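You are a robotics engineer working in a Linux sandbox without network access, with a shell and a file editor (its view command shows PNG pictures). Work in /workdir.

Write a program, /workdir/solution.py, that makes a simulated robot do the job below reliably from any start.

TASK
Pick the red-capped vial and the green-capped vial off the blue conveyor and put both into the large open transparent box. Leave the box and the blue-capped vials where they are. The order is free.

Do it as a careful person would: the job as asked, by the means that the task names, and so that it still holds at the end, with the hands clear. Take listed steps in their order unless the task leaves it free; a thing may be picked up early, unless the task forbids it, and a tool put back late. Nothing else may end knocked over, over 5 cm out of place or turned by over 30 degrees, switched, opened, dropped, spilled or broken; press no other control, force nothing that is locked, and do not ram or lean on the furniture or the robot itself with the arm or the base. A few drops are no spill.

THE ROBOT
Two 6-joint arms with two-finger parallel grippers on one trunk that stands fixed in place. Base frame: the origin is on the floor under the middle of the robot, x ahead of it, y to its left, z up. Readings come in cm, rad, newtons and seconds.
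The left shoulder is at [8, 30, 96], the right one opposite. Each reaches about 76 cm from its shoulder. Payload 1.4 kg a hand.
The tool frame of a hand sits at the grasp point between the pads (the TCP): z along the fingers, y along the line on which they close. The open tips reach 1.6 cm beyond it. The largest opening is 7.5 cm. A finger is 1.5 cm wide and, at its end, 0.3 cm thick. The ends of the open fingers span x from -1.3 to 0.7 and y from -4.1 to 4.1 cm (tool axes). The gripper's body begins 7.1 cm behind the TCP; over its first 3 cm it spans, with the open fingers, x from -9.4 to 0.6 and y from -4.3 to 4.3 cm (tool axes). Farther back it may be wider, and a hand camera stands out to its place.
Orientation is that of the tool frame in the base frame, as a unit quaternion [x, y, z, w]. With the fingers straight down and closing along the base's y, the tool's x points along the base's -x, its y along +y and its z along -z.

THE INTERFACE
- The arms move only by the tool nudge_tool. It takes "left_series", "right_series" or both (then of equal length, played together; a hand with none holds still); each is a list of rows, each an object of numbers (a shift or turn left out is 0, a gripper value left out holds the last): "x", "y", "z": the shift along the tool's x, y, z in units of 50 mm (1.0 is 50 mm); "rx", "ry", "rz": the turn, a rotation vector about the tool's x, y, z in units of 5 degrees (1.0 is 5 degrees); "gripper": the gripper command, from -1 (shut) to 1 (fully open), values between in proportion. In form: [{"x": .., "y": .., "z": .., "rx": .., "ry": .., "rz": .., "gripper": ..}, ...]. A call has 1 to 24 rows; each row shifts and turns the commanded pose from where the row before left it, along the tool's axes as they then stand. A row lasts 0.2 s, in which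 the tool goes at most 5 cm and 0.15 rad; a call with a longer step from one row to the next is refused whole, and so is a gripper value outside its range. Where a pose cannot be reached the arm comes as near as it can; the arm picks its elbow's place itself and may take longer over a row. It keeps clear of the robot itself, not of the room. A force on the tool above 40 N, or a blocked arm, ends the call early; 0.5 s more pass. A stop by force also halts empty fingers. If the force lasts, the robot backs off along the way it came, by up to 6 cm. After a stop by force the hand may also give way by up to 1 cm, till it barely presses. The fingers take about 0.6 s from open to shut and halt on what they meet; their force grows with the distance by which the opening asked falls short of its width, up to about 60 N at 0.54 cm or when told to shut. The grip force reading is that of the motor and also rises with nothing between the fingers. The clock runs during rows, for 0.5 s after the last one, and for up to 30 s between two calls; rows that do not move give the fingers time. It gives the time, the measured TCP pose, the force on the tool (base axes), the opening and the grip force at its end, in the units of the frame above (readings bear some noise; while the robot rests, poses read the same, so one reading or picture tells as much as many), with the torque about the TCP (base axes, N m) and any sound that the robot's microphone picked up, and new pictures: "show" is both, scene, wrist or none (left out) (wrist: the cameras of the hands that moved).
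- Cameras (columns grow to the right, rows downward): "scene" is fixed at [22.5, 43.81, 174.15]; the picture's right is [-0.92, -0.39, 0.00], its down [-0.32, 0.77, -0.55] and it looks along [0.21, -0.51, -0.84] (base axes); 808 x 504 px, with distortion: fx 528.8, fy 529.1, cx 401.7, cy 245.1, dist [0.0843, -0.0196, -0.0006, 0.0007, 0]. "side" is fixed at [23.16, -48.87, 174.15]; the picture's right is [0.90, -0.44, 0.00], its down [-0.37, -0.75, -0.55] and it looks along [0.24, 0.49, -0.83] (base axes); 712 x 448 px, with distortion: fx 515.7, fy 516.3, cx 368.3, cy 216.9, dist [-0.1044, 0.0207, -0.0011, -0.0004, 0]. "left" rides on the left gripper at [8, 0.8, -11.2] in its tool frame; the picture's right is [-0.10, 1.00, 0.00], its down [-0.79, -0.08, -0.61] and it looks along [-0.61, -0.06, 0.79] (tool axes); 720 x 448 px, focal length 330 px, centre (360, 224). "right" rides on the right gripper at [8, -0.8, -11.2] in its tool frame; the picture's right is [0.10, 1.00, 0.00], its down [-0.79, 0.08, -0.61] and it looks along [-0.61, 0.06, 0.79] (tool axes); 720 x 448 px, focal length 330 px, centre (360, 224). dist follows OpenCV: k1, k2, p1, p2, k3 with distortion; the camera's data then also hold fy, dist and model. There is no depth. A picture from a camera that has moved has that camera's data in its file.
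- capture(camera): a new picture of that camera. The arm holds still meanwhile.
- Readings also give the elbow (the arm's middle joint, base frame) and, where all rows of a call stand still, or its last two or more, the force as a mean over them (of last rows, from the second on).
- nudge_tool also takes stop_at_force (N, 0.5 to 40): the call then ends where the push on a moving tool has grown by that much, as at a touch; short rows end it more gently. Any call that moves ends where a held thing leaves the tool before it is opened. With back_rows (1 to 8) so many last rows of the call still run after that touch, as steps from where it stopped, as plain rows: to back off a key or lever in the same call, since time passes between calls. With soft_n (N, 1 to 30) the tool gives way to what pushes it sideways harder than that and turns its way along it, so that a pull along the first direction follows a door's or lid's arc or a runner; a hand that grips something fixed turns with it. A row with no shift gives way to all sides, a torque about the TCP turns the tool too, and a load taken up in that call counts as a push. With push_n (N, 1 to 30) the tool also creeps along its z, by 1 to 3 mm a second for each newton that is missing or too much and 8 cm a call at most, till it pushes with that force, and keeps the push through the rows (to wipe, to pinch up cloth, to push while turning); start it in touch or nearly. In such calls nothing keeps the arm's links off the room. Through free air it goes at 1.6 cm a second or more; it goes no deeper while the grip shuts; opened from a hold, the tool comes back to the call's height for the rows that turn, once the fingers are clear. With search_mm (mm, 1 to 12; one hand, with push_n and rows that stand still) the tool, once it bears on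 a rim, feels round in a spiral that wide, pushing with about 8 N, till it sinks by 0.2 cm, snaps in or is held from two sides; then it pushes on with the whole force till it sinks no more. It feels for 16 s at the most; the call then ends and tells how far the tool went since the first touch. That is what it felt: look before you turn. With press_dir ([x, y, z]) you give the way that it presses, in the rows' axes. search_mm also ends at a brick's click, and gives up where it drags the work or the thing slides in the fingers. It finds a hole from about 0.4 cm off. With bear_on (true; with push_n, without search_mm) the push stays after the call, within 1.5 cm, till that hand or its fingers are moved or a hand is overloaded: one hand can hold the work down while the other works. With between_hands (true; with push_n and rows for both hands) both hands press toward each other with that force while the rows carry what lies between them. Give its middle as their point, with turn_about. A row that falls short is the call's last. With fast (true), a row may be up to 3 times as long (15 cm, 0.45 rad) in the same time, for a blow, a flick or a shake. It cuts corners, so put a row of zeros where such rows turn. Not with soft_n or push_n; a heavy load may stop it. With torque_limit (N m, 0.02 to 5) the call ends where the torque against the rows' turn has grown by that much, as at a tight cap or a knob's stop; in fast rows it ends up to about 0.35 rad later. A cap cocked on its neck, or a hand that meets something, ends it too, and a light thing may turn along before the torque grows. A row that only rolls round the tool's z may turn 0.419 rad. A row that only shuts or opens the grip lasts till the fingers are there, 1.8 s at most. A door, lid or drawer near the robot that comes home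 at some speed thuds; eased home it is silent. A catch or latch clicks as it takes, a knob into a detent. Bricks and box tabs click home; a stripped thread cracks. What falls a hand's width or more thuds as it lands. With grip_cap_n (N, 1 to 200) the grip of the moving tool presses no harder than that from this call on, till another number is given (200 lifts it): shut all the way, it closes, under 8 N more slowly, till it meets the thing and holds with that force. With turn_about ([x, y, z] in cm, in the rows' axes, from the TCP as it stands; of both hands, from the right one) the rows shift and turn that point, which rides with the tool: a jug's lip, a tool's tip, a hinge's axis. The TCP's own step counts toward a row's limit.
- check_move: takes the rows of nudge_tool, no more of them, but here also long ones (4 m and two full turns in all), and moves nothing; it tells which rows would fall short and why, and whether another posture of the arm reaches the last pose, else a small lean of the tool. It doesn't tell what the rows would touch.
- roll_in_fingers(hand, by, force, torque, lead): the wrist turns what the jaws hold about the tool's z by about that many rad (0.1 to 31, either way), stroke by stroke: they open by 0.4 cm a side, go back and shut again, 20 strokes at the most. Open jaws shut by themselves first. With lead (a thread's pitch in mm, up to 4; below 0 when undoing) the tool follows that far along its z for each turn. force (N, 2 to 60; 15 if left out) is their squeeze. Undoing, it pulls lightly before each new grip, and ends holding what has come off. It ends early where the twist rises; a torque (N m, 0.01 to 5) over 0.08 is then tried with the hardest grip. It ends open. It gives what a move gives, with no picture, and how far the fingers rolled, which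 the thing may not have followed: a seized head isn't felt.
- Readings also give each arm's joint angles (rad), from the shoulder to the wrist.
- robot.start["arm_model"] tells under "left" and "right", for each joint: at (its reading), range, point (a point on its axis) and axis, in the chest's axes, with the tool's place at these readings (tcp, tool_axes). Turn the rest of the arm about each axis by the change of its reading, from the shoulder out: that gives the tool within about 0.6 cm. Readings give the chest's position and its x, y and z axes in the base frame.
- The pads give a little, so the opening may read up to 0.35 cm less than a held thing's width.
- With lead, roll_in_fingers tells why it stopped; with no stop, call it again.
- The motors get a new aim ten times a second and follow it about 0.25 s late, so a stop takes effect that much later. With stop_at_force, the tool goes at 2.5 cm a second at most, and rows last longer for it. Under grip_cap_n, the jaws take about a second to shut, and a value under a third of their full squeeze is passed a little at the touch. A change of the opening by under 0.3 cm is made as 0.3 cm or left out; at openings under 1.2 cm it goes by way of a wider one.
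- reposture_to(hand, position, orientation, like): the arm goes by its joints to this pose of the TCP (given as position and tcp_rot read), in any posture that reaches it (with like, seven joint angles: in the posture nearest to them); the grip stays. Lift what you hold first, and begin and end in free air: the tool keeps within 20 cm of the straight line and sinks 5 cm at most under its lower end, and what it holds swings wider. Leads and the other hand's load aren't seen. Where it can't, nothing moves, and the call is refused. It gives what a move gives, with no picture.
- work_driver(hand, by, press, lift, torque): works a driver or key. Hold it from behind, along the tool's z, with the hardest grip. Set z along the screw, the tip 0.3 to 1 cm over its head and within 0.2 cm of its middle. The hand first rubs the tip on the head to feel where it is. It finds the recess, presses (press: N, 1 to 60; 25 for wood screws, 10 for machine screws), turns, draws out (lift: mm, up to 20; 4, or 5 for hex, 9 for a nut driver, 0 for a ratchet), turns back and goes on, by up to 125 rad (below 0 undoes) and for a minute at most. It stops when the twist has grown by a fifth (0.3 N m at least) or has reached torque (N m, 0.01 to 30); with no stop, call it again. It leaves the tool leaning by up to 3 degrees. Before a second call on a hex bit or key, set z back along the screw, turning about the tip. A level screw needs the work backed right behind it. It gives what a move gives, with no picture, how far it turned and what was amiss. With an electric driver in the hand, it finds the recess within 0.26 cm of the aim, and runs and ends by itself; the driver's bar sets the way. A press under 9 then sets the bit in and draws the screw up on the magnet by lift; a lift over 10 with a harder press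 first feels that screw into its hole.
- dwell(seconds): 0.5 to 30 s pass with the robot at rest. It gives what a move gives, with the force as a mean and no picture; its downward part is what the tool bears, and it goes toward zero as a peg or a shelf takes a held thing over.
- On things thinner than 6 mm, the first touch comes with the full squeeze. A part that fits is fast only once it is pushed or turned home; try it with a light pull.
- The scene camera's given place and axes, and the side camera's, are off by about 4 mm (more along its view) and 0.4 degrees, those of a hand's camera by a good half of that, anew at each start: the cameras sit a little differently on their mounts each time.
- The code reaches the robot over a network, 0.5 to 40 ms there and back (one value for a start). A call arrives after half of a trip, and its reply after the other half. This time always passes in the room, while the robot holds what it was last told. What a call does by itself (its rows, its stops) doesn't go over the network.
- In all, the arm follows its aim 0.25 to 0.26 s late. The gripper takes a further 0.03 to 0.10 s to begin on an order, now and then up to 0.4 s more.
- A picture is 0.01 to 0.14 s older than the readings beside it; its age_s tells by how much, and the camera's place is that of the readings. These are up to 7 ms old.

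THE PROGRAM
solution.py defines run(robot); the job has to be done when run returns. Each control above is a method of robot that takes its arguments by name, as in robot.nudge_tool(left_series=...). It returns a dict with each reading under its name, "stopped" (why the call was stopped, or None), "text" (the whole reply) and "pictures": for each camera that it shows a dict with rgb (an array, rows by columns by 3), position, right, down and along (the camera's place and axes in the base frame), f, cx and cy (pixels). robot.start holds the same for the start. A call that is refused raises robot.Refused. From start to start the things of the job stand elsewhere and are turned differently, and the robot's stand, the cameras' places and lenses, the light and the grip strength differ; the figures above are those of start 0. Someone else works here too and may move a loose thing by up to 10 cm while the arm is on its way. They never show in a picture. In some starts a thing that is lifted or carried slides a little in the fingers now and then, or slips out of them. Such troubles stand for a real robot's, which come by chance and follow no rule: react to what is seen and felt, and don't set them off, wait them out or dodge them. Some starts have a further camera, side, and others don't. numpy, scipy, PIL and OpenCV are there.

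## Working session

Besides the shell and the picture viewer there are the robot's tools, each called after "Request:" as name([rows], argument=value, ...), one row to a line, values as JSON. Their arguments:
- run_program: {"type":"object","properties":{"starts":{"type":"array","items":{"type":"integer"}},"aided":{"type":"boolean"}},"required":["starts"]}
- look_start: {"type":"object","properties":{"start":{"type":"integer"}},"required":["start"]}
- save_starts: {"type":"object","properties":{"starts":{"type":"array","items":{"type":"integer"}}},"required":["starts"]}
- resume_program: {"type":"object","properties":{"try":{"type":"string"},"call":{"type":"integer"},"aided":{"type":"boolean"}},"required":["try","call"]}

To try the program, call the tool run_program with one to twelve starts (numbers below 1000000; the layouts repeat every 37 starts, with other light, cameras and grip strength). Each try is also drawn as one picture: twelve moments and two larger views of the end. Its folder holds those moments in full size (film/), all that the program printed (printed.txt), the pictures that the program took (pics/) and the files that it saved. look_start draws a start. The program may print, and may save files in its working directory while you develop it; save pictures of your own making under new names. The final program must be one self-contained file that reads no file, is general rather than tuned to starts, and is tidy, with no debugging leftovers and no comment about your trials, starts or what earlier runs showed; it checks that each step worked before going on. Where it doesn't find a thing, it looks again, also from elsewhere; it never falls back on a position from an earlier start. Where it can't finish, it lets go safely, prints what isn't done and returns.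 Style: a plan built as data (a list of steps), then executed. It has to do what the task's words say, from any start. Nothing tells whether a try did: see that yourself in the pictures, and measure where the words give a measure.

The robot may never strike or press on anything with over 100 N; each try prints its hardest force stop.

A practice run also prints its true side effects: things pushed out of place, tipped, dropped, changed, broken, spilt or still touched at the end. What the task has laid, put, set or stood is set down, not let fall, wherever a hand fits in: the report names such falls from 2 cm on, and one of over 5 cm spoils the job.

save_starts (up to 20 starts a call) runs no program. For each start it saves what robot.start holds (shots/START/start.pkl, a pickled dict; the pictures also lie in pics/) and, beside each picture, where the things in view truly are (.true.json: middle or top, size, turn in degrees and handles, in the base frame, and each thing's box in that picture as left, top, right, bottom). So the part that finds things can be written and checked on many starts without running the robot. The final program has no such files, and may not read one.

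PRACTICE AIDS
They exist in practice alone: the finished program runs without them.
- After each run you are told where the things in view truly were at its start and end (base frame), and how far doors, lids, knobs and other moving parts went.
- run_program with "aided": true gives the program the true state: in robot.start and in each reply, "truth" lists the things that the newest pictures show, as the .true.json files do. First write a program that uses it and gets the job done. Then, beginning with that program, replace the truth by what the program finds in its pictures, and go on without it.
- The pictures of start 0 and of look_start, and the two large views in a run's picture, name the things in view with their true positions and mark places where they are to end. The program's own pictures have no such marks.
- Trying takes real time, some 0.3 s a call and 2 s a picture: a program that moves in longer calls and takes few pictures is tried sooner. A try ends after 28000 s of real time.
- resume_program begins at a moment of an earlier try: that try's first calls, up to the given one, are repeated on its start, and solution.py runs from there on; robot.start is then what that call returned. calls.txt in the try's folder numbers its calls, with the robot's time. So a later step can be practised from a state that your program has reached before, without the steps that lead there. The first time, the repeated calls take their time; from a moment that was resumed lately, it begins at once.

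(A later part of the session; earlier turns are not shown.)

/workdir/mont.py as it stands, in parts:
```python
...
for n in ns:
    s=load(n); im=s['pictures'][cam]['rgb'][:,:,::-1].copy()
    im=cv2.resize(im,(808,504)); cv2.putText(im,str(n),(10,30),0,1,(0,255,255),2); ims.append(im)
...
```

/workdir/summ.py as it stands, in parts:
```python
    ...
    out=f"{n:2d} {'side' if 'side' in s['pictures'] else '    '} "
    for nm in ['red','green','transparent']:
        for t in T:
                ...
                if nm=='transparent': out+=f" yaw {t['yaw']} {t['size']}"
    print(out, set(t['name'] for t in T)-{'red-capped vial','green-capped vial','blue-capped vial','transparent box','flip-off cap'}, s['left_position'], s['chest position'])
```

View /workdir/v/a.png

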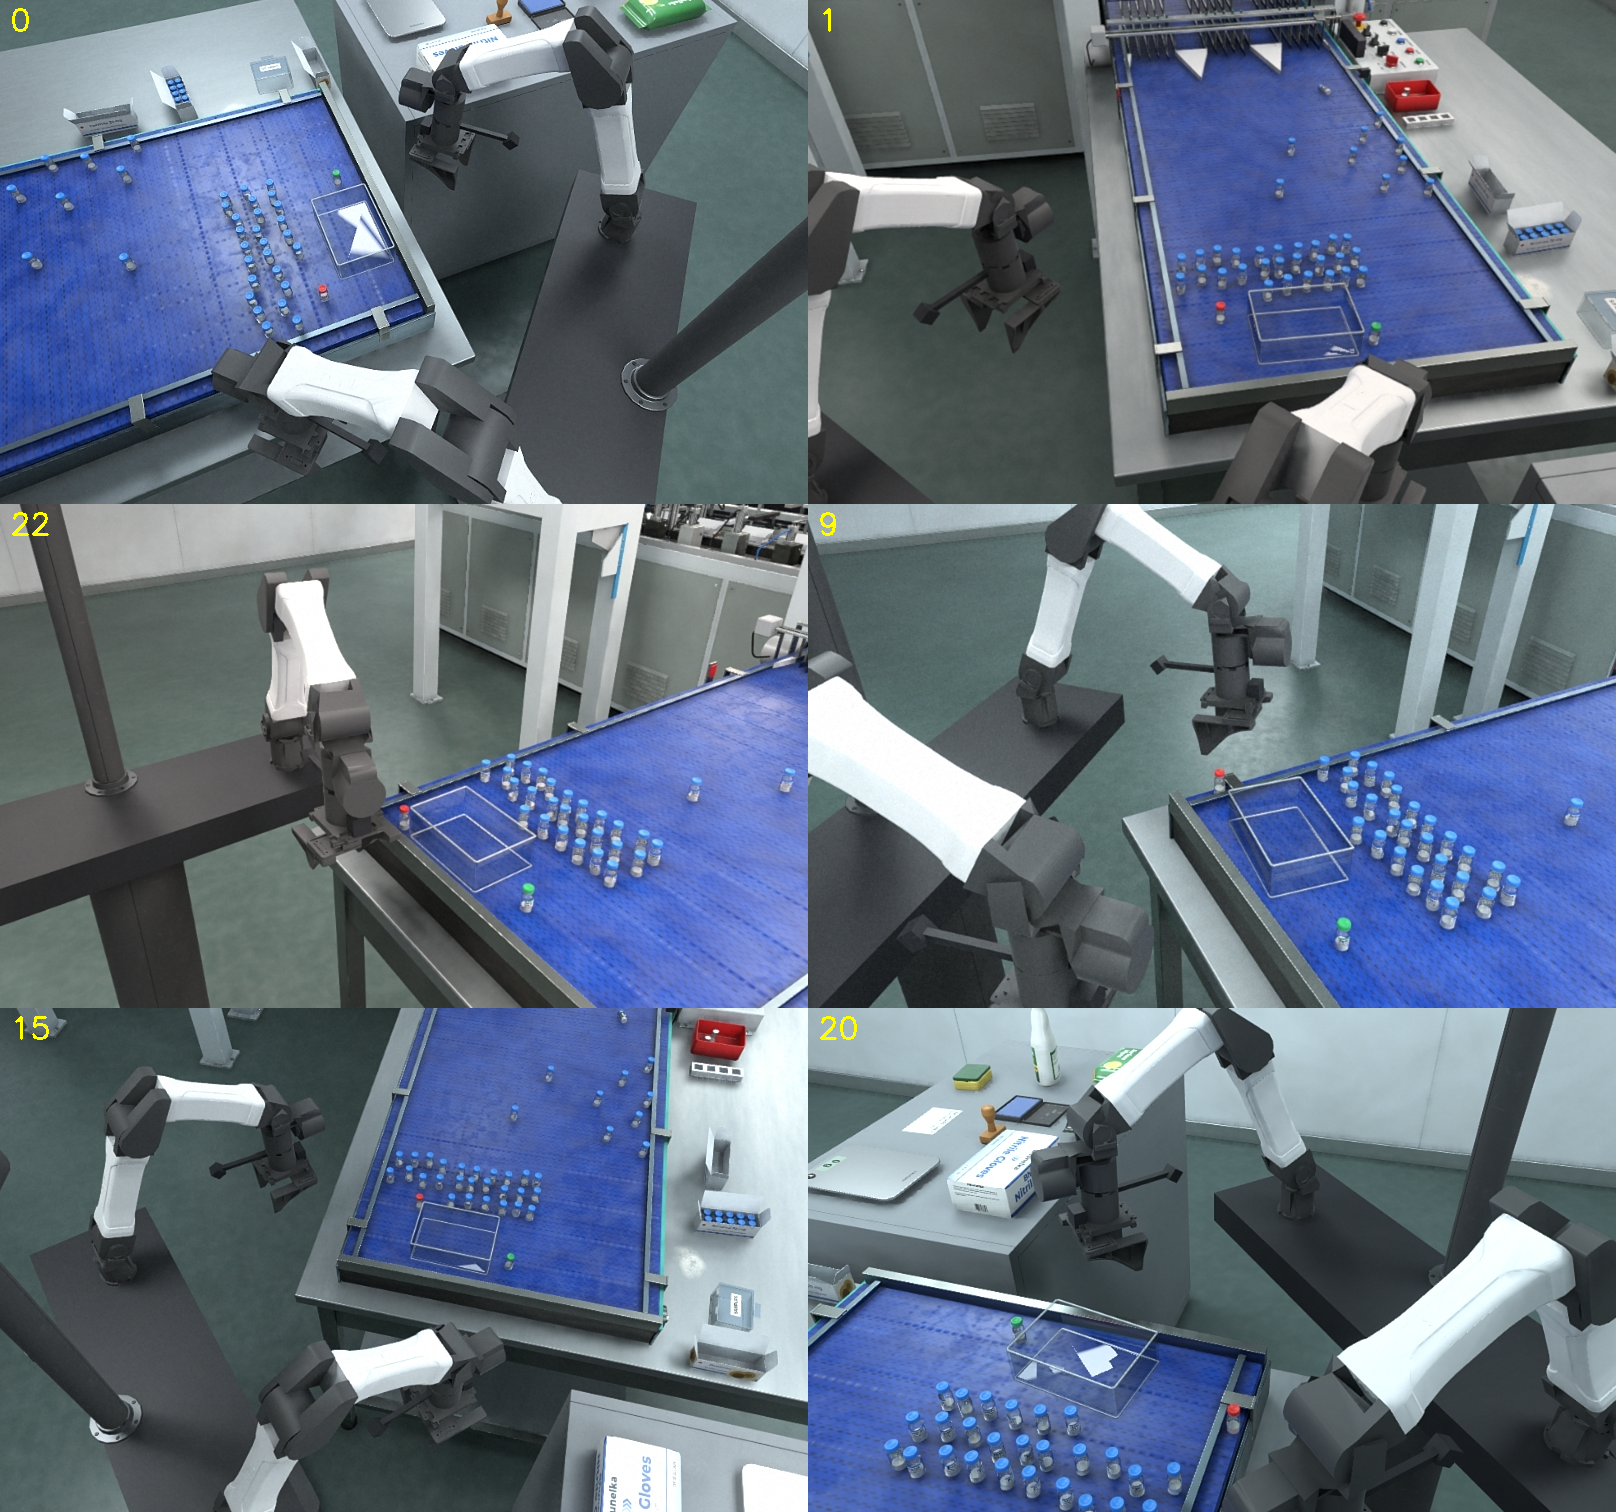

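View /workdir/v/b.png

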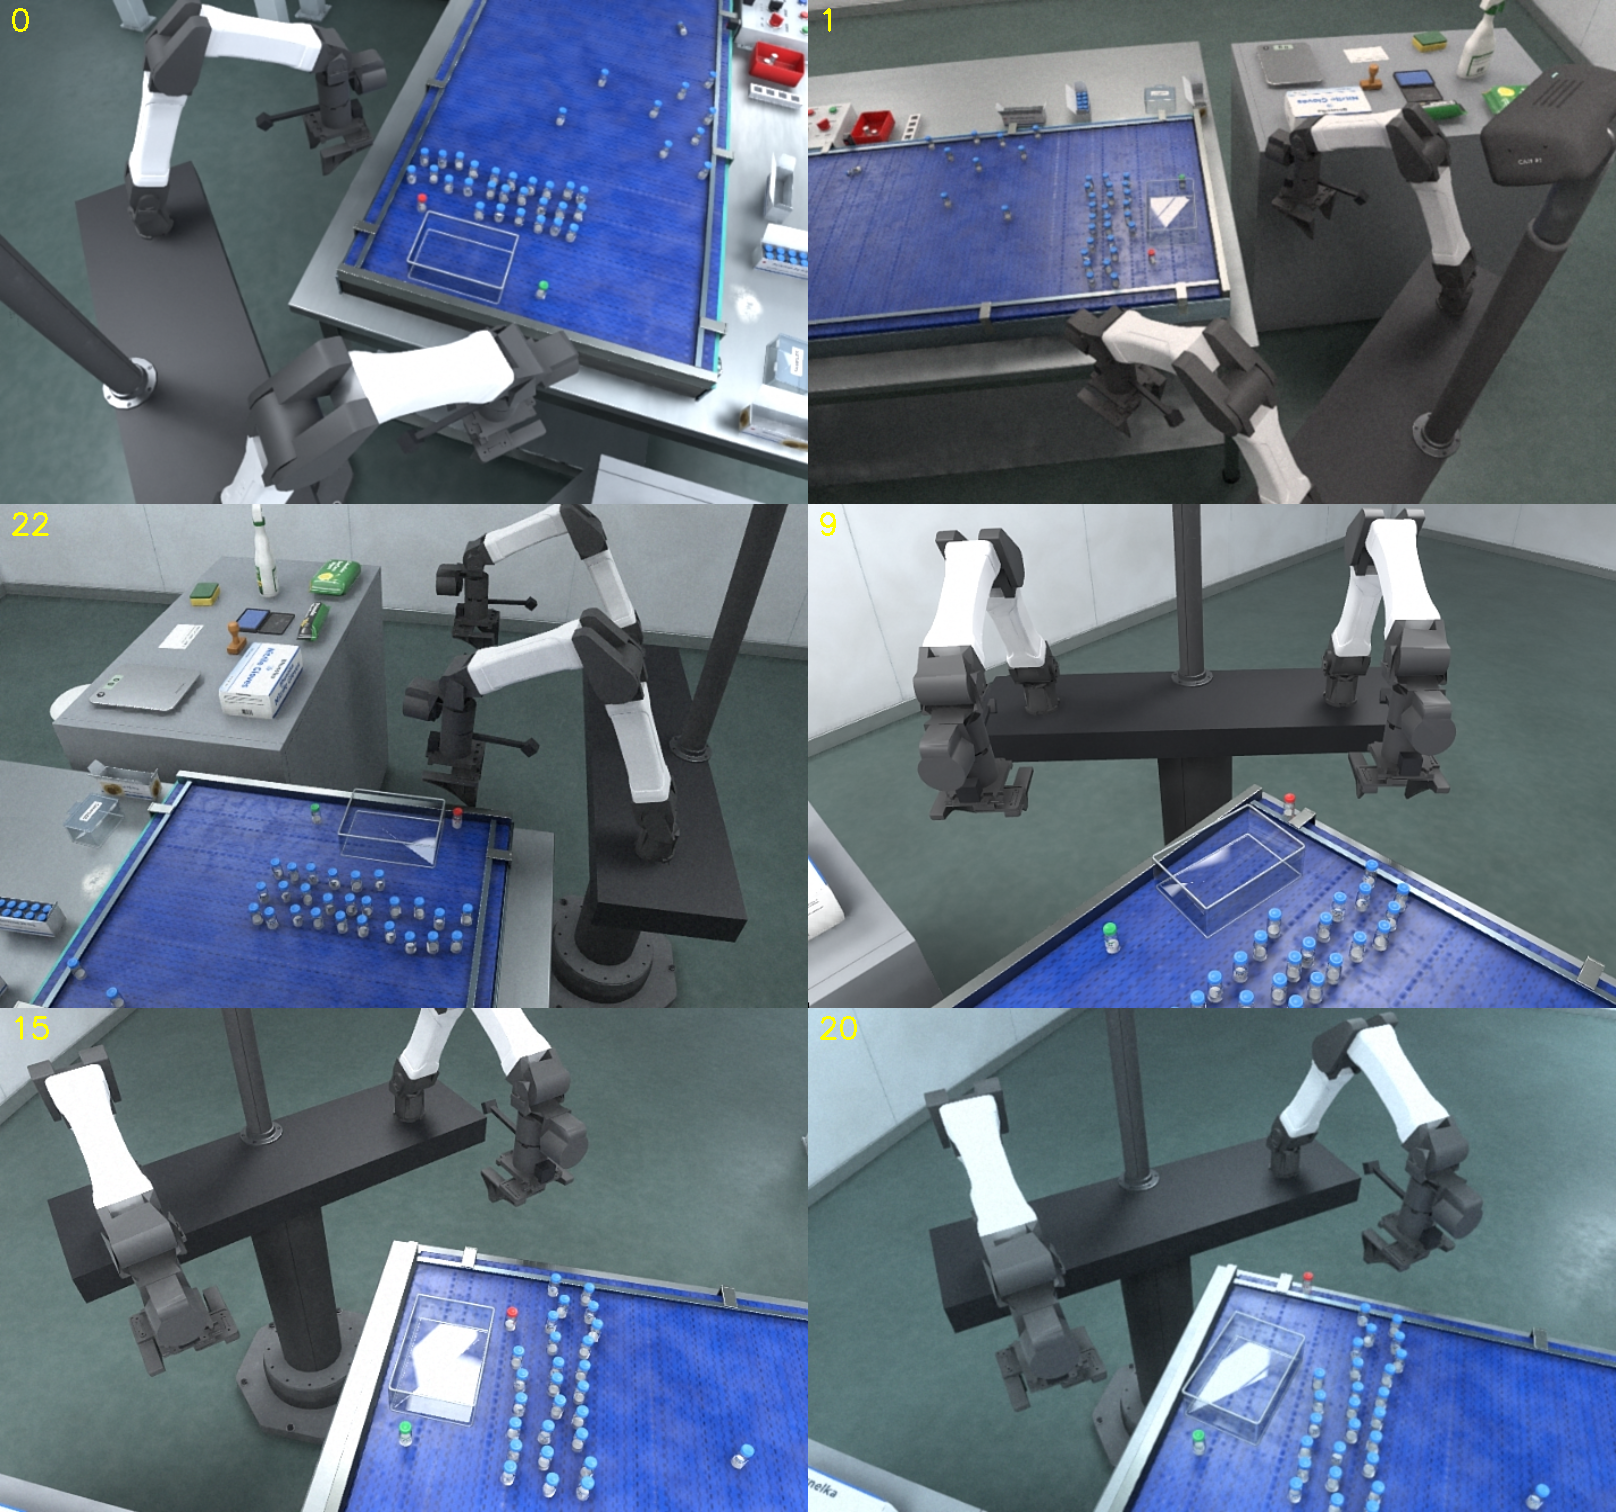

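```bash
cd /workdir; cat > util.py <<'E'
import pickle,json,glob,os,sys,cv2,numpy as np
def load(n): return pickle.load(open(f'/workdir/shots/{n}/start.pkl','rb'))
def truth(n):
    th={}
    for f in glob.glob(f'/workdir/shots/{n}/pics/*.true.json'):
        for t in json.load(open(f))['things']:
            if 'centre' in t: th[(t['name'],tuple(t['centre']))]=t
    return list(th.values())
def get(T,nm): return [t for t in T if t['name'].startswith(nm)]
def proj(p,P):
    P=np.asarray(P,float); d=P-np.asarray(p['position'])
    z=d@np.asarray(p['along']); x=d@np.asarray(p['right'])/z; y=d@np.asarray(p['down'])/z
    if 'dist' in p:
        k1,k2,p1,p2,k3=p['dist']; r2=x*x+y*y; g=1+k1*r2+k2*r2**2+k3*r2**3
        x,y=x*g+2*p1*x*y+p2*(r2+2*x*x), y*g+p1*(r2+2*y*y)+2*p2*x*y
    return np.stack([p['f']*x+p['cx'],p.get('fy',p['f'])*y+p['cy']],-1)
def grid(ims,n):
    ims=list(ims)
    while len(ims)%n: ims.append(ims[0]*0)
    return np.vstack([np.hstack(ims[i:i+n]) for i in range(0,len(ims),n)])
E
cat > crops.py <<'E'
from util import *
ims=[]
for n in [int(a) for a in sys.argv[3:]]:
    s=load(n);T=truth(n);b=get(T,'transparent')[0]
    p=s['pictures'][sys.argv[1]]
    c=proj(p,b['centre']); d=np.linalg.norm(np.array(b['centre'])-p['position'])
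    r=p['f']*22/d
    M=np.array([[200/r,0,200-c[0]*200/r],[0,200/r,200-c[1]*200/r]])
    im=cv2.warpAffine(p['rgb'][:,:,::-1],M,(400,400),flags=cv2.INTER_CUBIC)
    cv2.putText(im,f'{n} {p["f"]/d:.1f}px/cm',(5,20),0,.6,(0,255,255),2); ims.append(im)
cv2.imwrite(sys.argv[2],grid(ims,5))
E
python3 crops.py scene v/a.png $(seq 0 19); python3 crops.py scene v/b.png $(seq 20 36)
python3 - <<'E'
from util import *
for n in range(37):
    s=load(n)
    print(n,[(c,np.round(s['pictures'][c]['position']).tolist(),s['pictures'][c]['rgb'].shape[:2],s['pictures'][c]['f']) for c in ['scene','side']], s['pictures']['left']['f'],s['pictures']['left']['rgb'].shape, 'dist' in s['pictures']['left'])
E
```

```text
0 [('scene', [22.0, 44.0, 174.0], (504, 808), 528.8), ('side', [23.0, -49.0, 174.0], (448, 712), 515.7)] 330.1 (448, 720, 3) False
1 [('scene', [-3.0, -41.0, 170.0], (504, 808), 683.7), ('side', [-5.0, 63.0, 195.0], (448, 712), 564.0)] 330.1 (448, 720, 3) False
2 [('scene', [71.0, 63.0, 151.0], (504, 808), 683.7), ('side', [117.0, -76.0, 169.0], (448, 712), 564.0)] 330.1 (448, 720, 3) False
3 [('scene', [39.0, 51.0, 171.0], (504, 808), 683.7), ('side', [93.0, 23.0, 171.0], (448, 712), 564.0)] 330.1 (448, 720, 3) False
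4 [('scene', [16.0, 59.0, 157.0], (504, 808), 500.7), ('side', [98.0, 18.0, 173.0], (448, 712), 564.0)] 330.1 (448, 720, 3) False
5 [('scene', [13.0, -55.0, 165.0], (504, 808), 633.1), ('side', [112.0, -10.0, 152.0], (448, 712), 564.0)] 330.1 (448, 720, 3) False
6 [('scene', [25.0, 50.0, 170.0], (504, 808), 514.0), ('side', [41.0, -57.0, 174.0], (448, 712), 564.0)] 330.1 (448, 720, 3) False
7 [('scene', [6.0, 51.0, 159.0], (504, 808), 538.2), ('side', [60.0, -73.0, 154.0], (448, 712), 564.0)] 330.1 (448, 720, 3) False
8 [('scene', [47.0, -74.0, 155.0], (504, 808), 683.7), ('side', [92.0, 49.0, 153.0], (448, 712), 564.0)] 330.1 (448, 720, 3) False
9 [('scene', [72.0, -65.0, 151.0], (504, 808), 683.7), ('side', [114.0, 2.0, 148.0], (448, 712), 542.6)] 330.1 (448, 720, 3) False
10 [('scene', [101.0, 42.0, 149.0], (504, 808), 683.7), ('side', [90.0, -62.0, 149.0], (448, 712), 564.0)] 330.1 (448, 720, 3) False
11 [('scene', [90.0, -52.0, 154.0], (504, 808), 683.7), ('side', [92.0, 45.0, 154.0], (448, 712), 564.0)] 330.1 (448, 720, 3) False
12 [('scene', [82.0, -47.0, 165.0], (504, 808), 683.7), ('side', [45.0, 58.0, 165.0], (448, 712), 564.0)] 330.1 (448, 720, 3) False
13 [('scene', [85.0, 33.0, 171.0], (504, 808), 683.7), ('side', [18.0, -59.0, 167.0], (448, 712), 517.9)] 330.1 (448, 720, 3) False
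14 [('scene', [8.0, 41.0, 170.0], (504, 808), 683.7), ('side', [101.0, -11.0, 170.0], (448, 712), 532.1)] 330.1 (448, 720, 3) False
15 [('scene', [14.0, -65.0, 204.0], (504, 808), 683.7), ('side', [103.0, -31.0, 161.0], (448, 712), 547.4)] 330.1 (448, 720, 3) False
16 [('scene', [79.0, 61.0, 149.0], (504, 808), 601.0), ('side', [63.0, -71.0, 155.0], (448, 712), 564.0)] 330.1 (448, 720, 3) False
17 [('scene', [8.0, 43.0, 169.0], (504, 808), 683.7), ('side', [17.0, -45.0, 175.0], (448, 712), 564.0)] 330.1 (448, 720, 3) False
18 [('scene', [0.0, -61.0, 201.0], (504, 808), 683.7), ('side', [81.0, -63.0, 148.0], (448, 712), 564.0)] 330.1 (448, 720, 3) False
19 [('scene', [115.0, 0.0, 153.0], (504, 808), 683.7), ('side', [49.0, -76.0, 153.0], (448, 712), 564.0)] 330.1 (448, 720, 3) False
20 [('scene', [72.0, 58.0, 156.0], (504, 808), 683.7), ('side', [99.0, -31.0, 158.0], (448, 712), 523.5)] 330.1 (448, 720, 3) False
21 [('scene', [100.0, 37.0, 159.0], (504, 808), 683.7), ('side', [97.0, -35.0, 171.0], (448, 712), 516.1)] 330.1 (448, 720, 3) False
22 [('scene', [114.0, -16.0, 153.0], (504, 808), 683.7), ('side', [34.0, 111.0, 171.0], (448, 712), 564.0)] 330.1 (448, 720, 3) False
23 [('scene', [104.0, 35.0, 148.0], (504, 808), 683.7), ('side', [9.0, 53.0, 160.0], (448, 712), 466.1)] 330.1 (448, 720, 3) False
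24 [('scene', [60.0, 63.0, 156.0], (504, 808), 683.7), ('side', [75.0, -61.0, 156.0], (448, 712), 564.0)] 330.1 (448, 720, 3) False
25 [('scene', [20.0, -73.0, 203.0], (504, 808), 683.7), ('side', [40.0, 47.0, 175.0], (448, 712), 564.0)] 330.1 (448, 720, 3) False
26 [('scene', [-9.0, 58.0, 196.0], (504, 808), 683.7), ('side', [17.0, -57.0, 168.0], (448, 712), 512.6)] 330.1 (448, 720, 3) False
27 [('scene', [-7.0, 53.0, 200.0], (504, 808), 683.7), ('side', [10.0, -69.0, 200.0], (448, 712), 564.0)] 330.1 (448, 720, 3) False
28 [('scene', [4.0, 42.0, 167.0], (504, 808), 544.8), ('side', [16.0, -59.0, 167.0], (448, 712), 506.0)] 330.1 (448, 720, 3) False
29 [('scene', [59.0, -68.0, 161.0], (504, 808), 683.7), ('side', [29.0, 60.0, 161.0], (448, 712), 445.4)] 330.1 (448, 720, 3) False
30 [('scene', [14.0, 69.0, 198.0], (504, 808), 683.7), ('side', [5.0, -47.0, 172.0], (448, 712), 547.6)] 330.1 (448, 720, 3) False
31 [('scene', [95.0, 23.0, 170.0], (504, 808), 683.7), ('side', [7.0, -48.0, 170.0], (448, 712), 527.2)] 330.1 (448, 720, 3) False
32 [('scene', [12.0, -51.0, 174.0], (504, 808), 653.4), ('side', [12.0, 50.0, 165.0], (448, 712), 440.4)] 330.1 (448, 720, 3) False
33 [('scene', [89.0, -50.0, 156.0], (504, 808), 683.7), ('side', [43.0, 65.0, 157.0], (448, 712), 564.0)] 330.1 (448, 720, 3) False
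34 [('scene', [109.0, -4.0, 157.0], (504, 808), 678.3), ('side', [18.0, -57.0, 165.0], (448, 712), 495.0)] 330.1 (448, 720, 3) False
35 [('scene', [5.0, -51.0, 163.0], (504, 808), 561.3), ('side', [2.0, 68.0, 194.0], (448, 712), 564.0)] 330.1 (448, 720, 3) False
36 [('scene', [20.0, 74.0, 195.0], (504, 808), 683.7), ('side', [5.0, -77.0, 195.0], (448, 712), 564.0)] 330.1 (448, 720, 3) False
```

View /workdir/v/a.png

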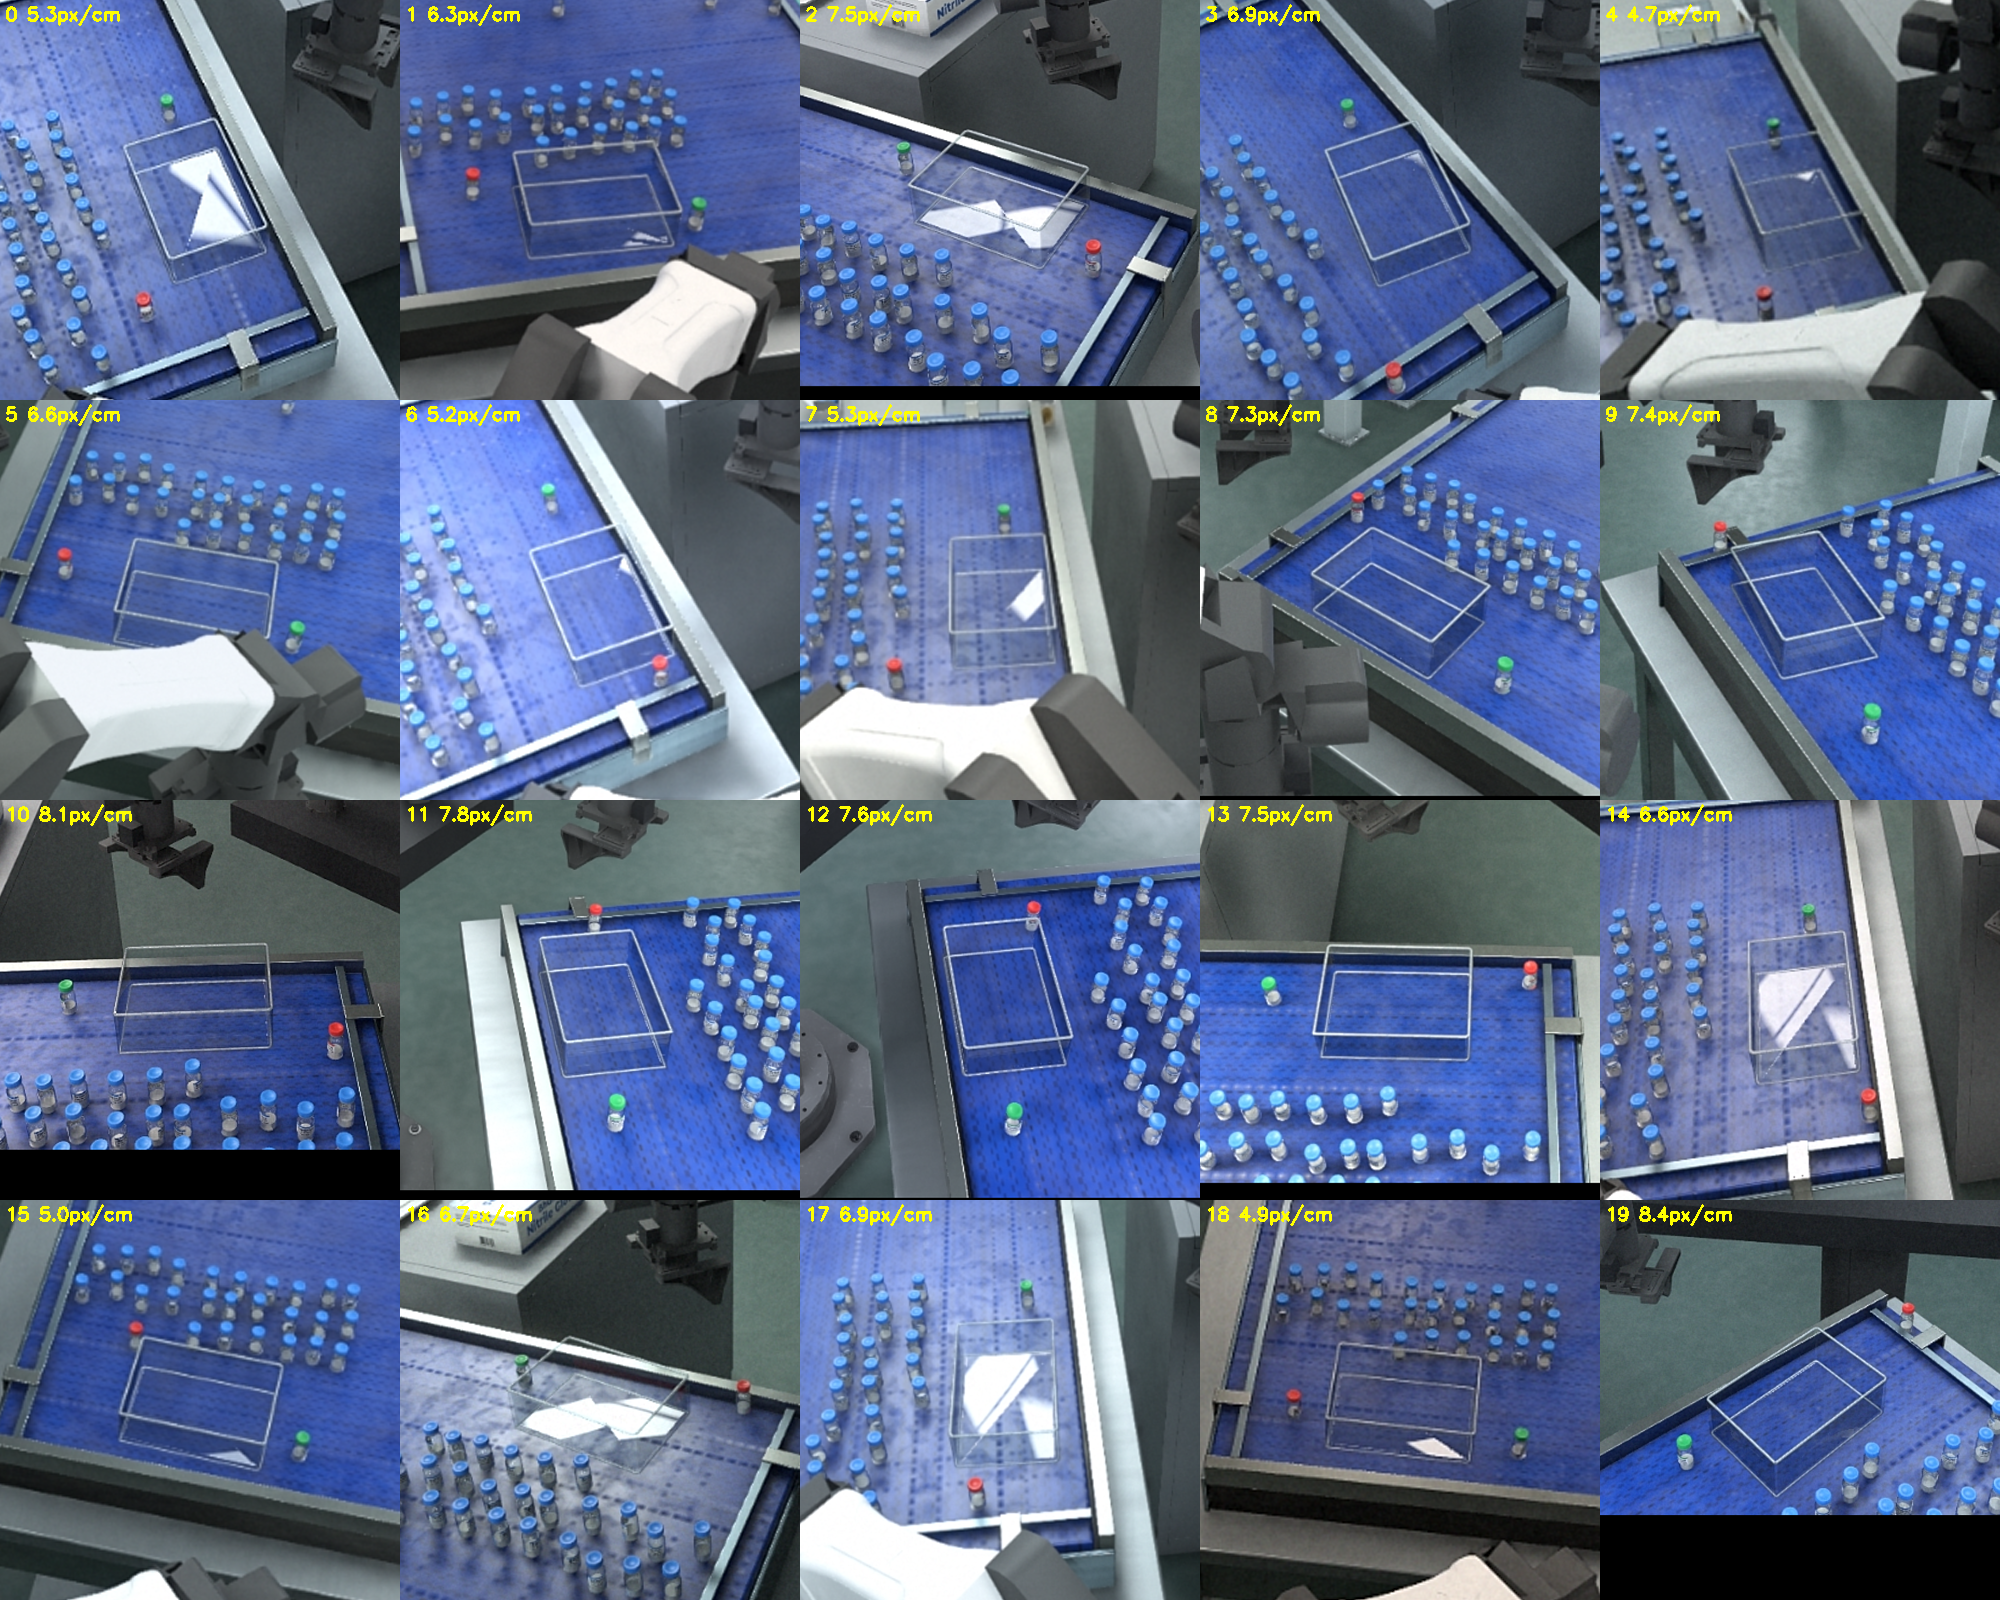

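View /workdir/v/b.png

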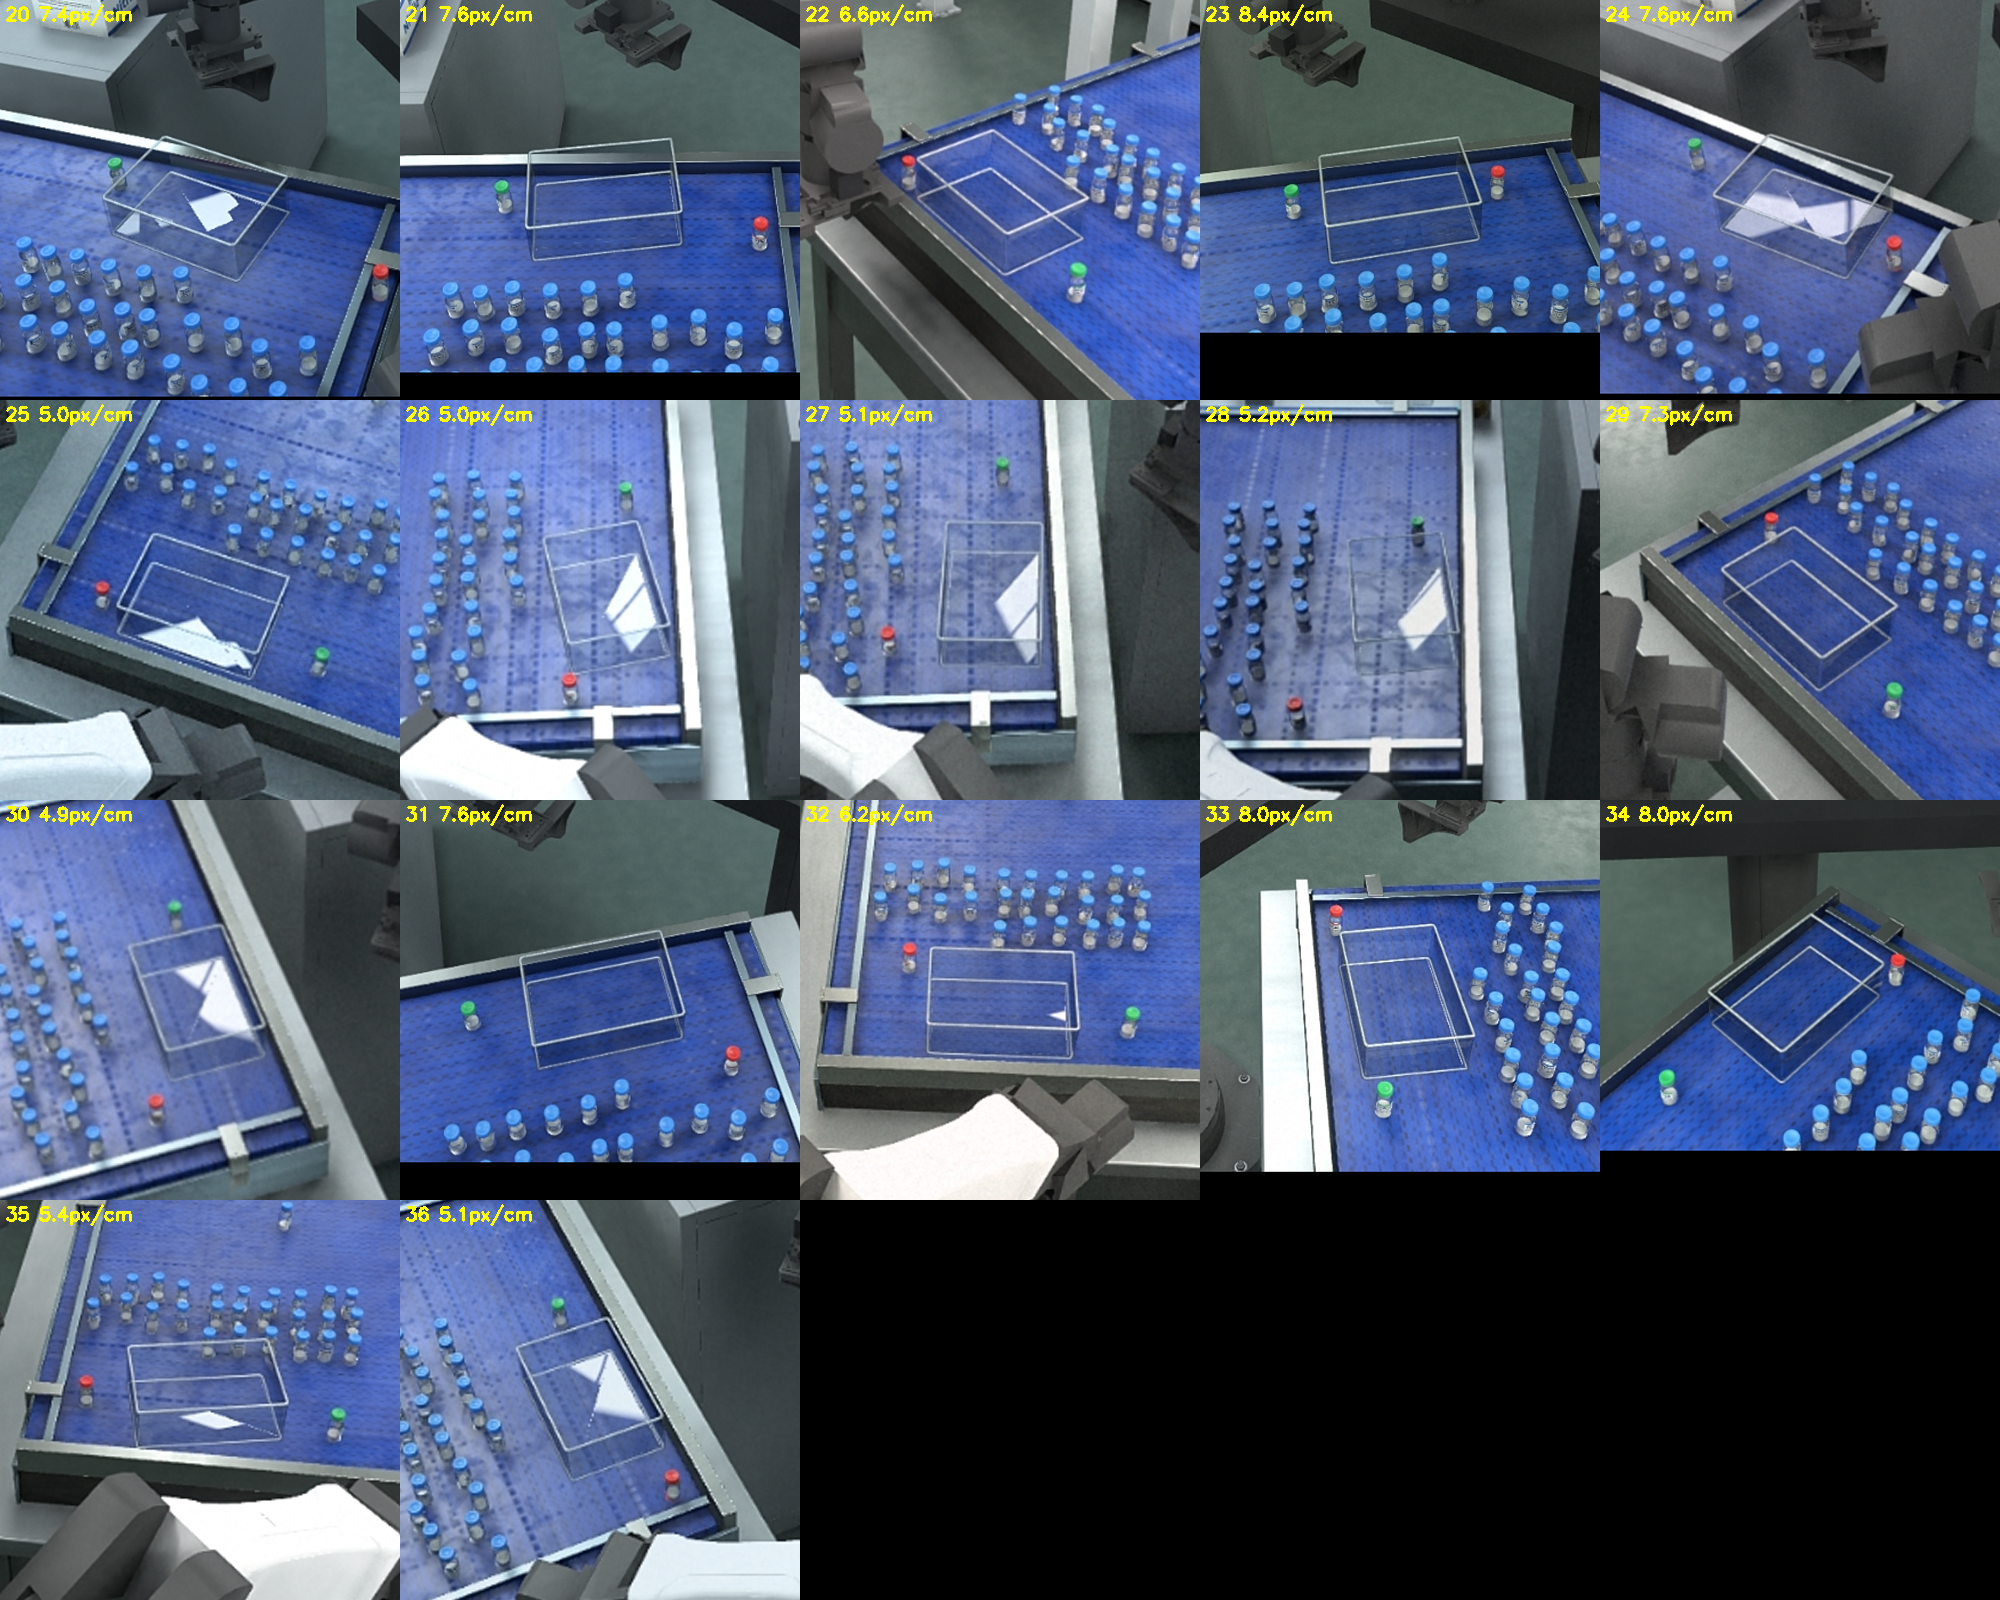

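```bash
cd /workdir; cat > kin.py <<'E'
import numpy as np
from scipy.spatial.transform import Rotation as Rot
from scipy.optimize import least_squares
class Arm:
    def __init__(s,start,side):
        m=start['arm_model'][side]; s.idx=[0,1,3,4,5,6]
        s.at=np.array(m['at'])[s.idx]; s.rng=np.array(m['range'])[s.idx]
        C=np.array(start['chest position'])
        s.pt=np.array(m['point'])[s.idx]+C; s.ax=np.array(m['axis'])[s.idx]; s.ax/=np.linalg.norm(s.ax,axis=1)[:,None]
        s.tcp=np.array(m['tcp'])+C; s.R0=Rot.from_matrix(np.array(m['tool_axes']).T).as_matrix()
    def fk(s,q):
        R=np.eye(3);t=np.zeros(3);P=[];A=[]
        for i in range(6):
            P.append(R@s.pt[i]+t);A.append(R@s.ax[i])
            Ri=Rot.from_rotvec(s.ax[i]*(q[i]-s.at[i])).as_matrix()
            t=R@(s.pt[i]-Ri@s.pt[i])+t; R=R@Ri
        return R@s.tcp+t,R@s.R0,np.array(P),np.array(A)
    def ik(s,p,R,q0=None,margin=0.0):
        q=np.array(s.at if q0 is None else q0,float)
        for it in range(80):
            p1,R1,P,A=s.fk(q)
            e=np.r_[(p-p1)/20,Rot.from_matrix(R@R1.T).as_rotvec()]
            if np.linalg.norm(e)<1e-4: return q,True
            J=np.vstack([np.cross(A,p1-P).T/20,A.T])
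            dq=np.linalg.solve(J.T@J+1e-4*np.eye(6),J.T@e)
            dq*=min(1,.4/np.abs(dq).max())
            q=np.clip(q+dq,s.rng[:,0]+margin,s.rng[:,1]-margin)
        return q,False
def orient(az,tilt,roll=0):
    az,tilt=np.radians([az,tilt])
    h=np.array([np.cos(az),np.sin(az),0]);up=np.array([0,0,1.])
    z=h*np.sin(tilt)-up*np.cos(tilt); y=np.cross(up,h); x=np.cross(y,z)
    return np.c_[x,y,z]@Rot.from_euler('z',roll,degrees=True).as_matrix()
E
python3 - <<'E'
from util import *; from kin import *
s=load(0); a=Arm(s,'right')
for r in [45,50,55,58,61,64,66,68,70,72]:
    p=np.array([6+r,-30,92.])
    out=[]
    for az in [0,15,30,45,60,90,105,120]:
        best=None
        for tilt in list(range(0,80,2)):
            q,ok=a.ik(p,orient(az,tilt),margin=.1)
            if ok: best=tilt;break
        out.append(best)
    out2=[]
    for az in [90,100,110,120,130,140]:
        best=None
        for tilt in list(range(0,-90,-3)):
            q,ok=a.ik(p,orient(az,tilt),margin=.05)
            if ok: best=tilt;break
        out2.append(best)
    print(r,out,out2)
for t in [30,40,45,50,55,60,65]:
    print(t,(orient(0,t)@[8,0,-11.2]).round(1))
E
```

```text
45 [4, 4, 4, 4, 2, 0, 0, None] [0, 0, 0, 0, None, None]
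50 [14, 14, 14, 14, 18, None, None, None] [None, -18, -6, -3, None, None]
55 [24, 24, 26, 30, 38, None, None, None] [None, None, -36, -18, None, None]
58 [30, 32, 34, 38, 52, None, None, None] [None, None, -72, None, None, None]
61 [38, 38, 40, 48, 64, None, None, None] [None, None, None, -51, None, None]
64 [44, 44, 48, 58, 76, None, None, None] [None, None, None, None, None, None]
66 [48, 50, 54, 64, None, None, None, None] [None, None, None, None, None, None]
68 [54, 54, 60, 70, None, None, None, None] [None, None, None, None, None, None]
70 [58, 60, 66, 78, None, None, None, None] [None, None, None, None, None, None]
72 [64, 66, 74, None, None, None, None, None] [None, None, None, None, None, None]
30 [-12.5   0.    5.7]
40 [-13.3   0.    3.4]
45 [-13.6   0.    2.3]
50 [-13.7   0.    1.1]
55 [-13.8   0.   -0.1]
60 [-13.7   0.   -1.3]
65 [-13.5   0.   -2.5]
```

```bash
cd /workdir; cat > devlib.py <<'E'
import numpy as np, pickle, time
from scipy.spatial.transform import Rotation as Rot
def orient(az,tilt,roll=0):
    az,tilt=np.radians([az,tilt])
    h=np.array([np.cos(az),np.sin(az),0]);up=np.array([0,0,1.])
    z=h*np.sin(tilt)-up*np.cos(tilt); y=np.cross(up,h); x=np.cross(y,z)
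    return np.c_[x,y,z]@Rot.from_euler('z',roll,degrees=True).as_matrix()
LOG=[]
class H:
    def __init__(s,robot,side):
        s.r=robot;s.side=side;s.last=robot.start
        s.p=np.array(s.last[side+'_position'],float);s.R=Rot.from_quat(s.last[side+'_tcp_rot']).as_matrix()
    def meas(s): return np.array(s.last[s.side+'_position']),Rot.from_quat(s.last[s.side+'_tcp_rot']).as_matrix()
    def rows(s,p,R,step=3.,turn=.1):
        rv=Rot.from_matrix(s.R.T@R).as_rotvec()
        n=max(1,int(np.ceil(max(np.linalg.norm(p-s.p)/step,np.linalg.norm(rv)/turn))))
        rows=[];Rc=s.R
        for i in range(n):
            d=Rc.T@(p-s.p)/n/5; w=np.degrees(rv)/n/5
            rows.append(dict(x=d[0],y=d[1],z=d[2],rx=w[0],ry=w[1],rz=w[2]))
            Rc=Rc@Rot.from_rotvec(rv/n).as_matrix()
        return [{k:float(v) for k,v in r.items()} for r in rows]
    def go(s,p,R,step=3.,grip=None,show='none',still=0,**kw):
        p=np.array(p,float)
        rows=s.rows(p,R,step)+[dict(x=0.) for _ in range(still)]
        if grip is not None: rows[0]['gripper']=grip
        while rows:
            s.last=s.r.nudge_tool(**{s.side+'_series':rows[:24]},show=show if len(rows)<=24 else 'none',**kw); rows=rows[24:]
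            if s.last['stopped']: break
        s.p,s.R=p,R
        mp,mR=s.meas()
        print(s.side,'t',s.last['time_s'],'cmd',p.round(2),'err',(mp-p).round(2),np.degrees(Rot.from_matrix(mR@R.T).as_rotvec()).round(1),'F',s.last[s.side+'_force'],'w',s.last[s.side+'_width'],s.last[s.side+'_gripper_force'],'q',s.last[s.side+'_joint angles'],s.last['stopped'])
        LOG.append(dict(side=s.side,cmd=(p,R),rep=s.last))
        return s.last
def save(): pickle.dump(LOG,open('log.pkl','wb'))
E
cat devlib.py > solution.py; cat >> solution.py <<'E'
def run(robot):
    print(robot.start.get('truth'))
    print([a for a in dir(robot) if not a.startswith('_')])
    h=H(robot,'right')
    h.go(h.p+[0,0,18],h.R)
    print(h.last['text'])
    for p,az,t in [([45,-15,106],20,10),([50,-10,106],25,20),([52,-10,104],25,30),([55,-10,102],22,35),([50,-10,106],25,20),([55,-18,102],14,30),([58,-17,99],14,38)]:
        h.go(p,orient(az,t),show='wrist',still=2)
    print(h.last['text'])
    for r in [64,66,68,70]:
        for t in [45,50,55,60]:
            c=robot.check_move(right_series=h.rows(np.array([6+r,-30,92.]),orient(0,t),step=100,turn=10))
            print(r,t,c['text'])
    print(c.keys())
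    h.go([45,-30,106],orient(0,10),grip=0,show='wrist',still=2)
    h.go([45,-30,106],orient(0,10),grip=-1,show='wrist',still=4)
    h=H(robot,'left')
    h.go(h.p+[0,0,18],h.R)
    for p,az,t in [([40,15,106],-20,0),([45,12,104],-25,15),([48,10,100],-25,25),([52,4,106],-30,30),([40,15,106],-20,0)]:
        h.go(p,orient(az,t),show='wrist',still=2)
    c=robot.capture(camera='scene'); print(c.keys(), c['text'])
    LOG.append(dict(rep=c))
    save()
E
```

```text
(no output)
```

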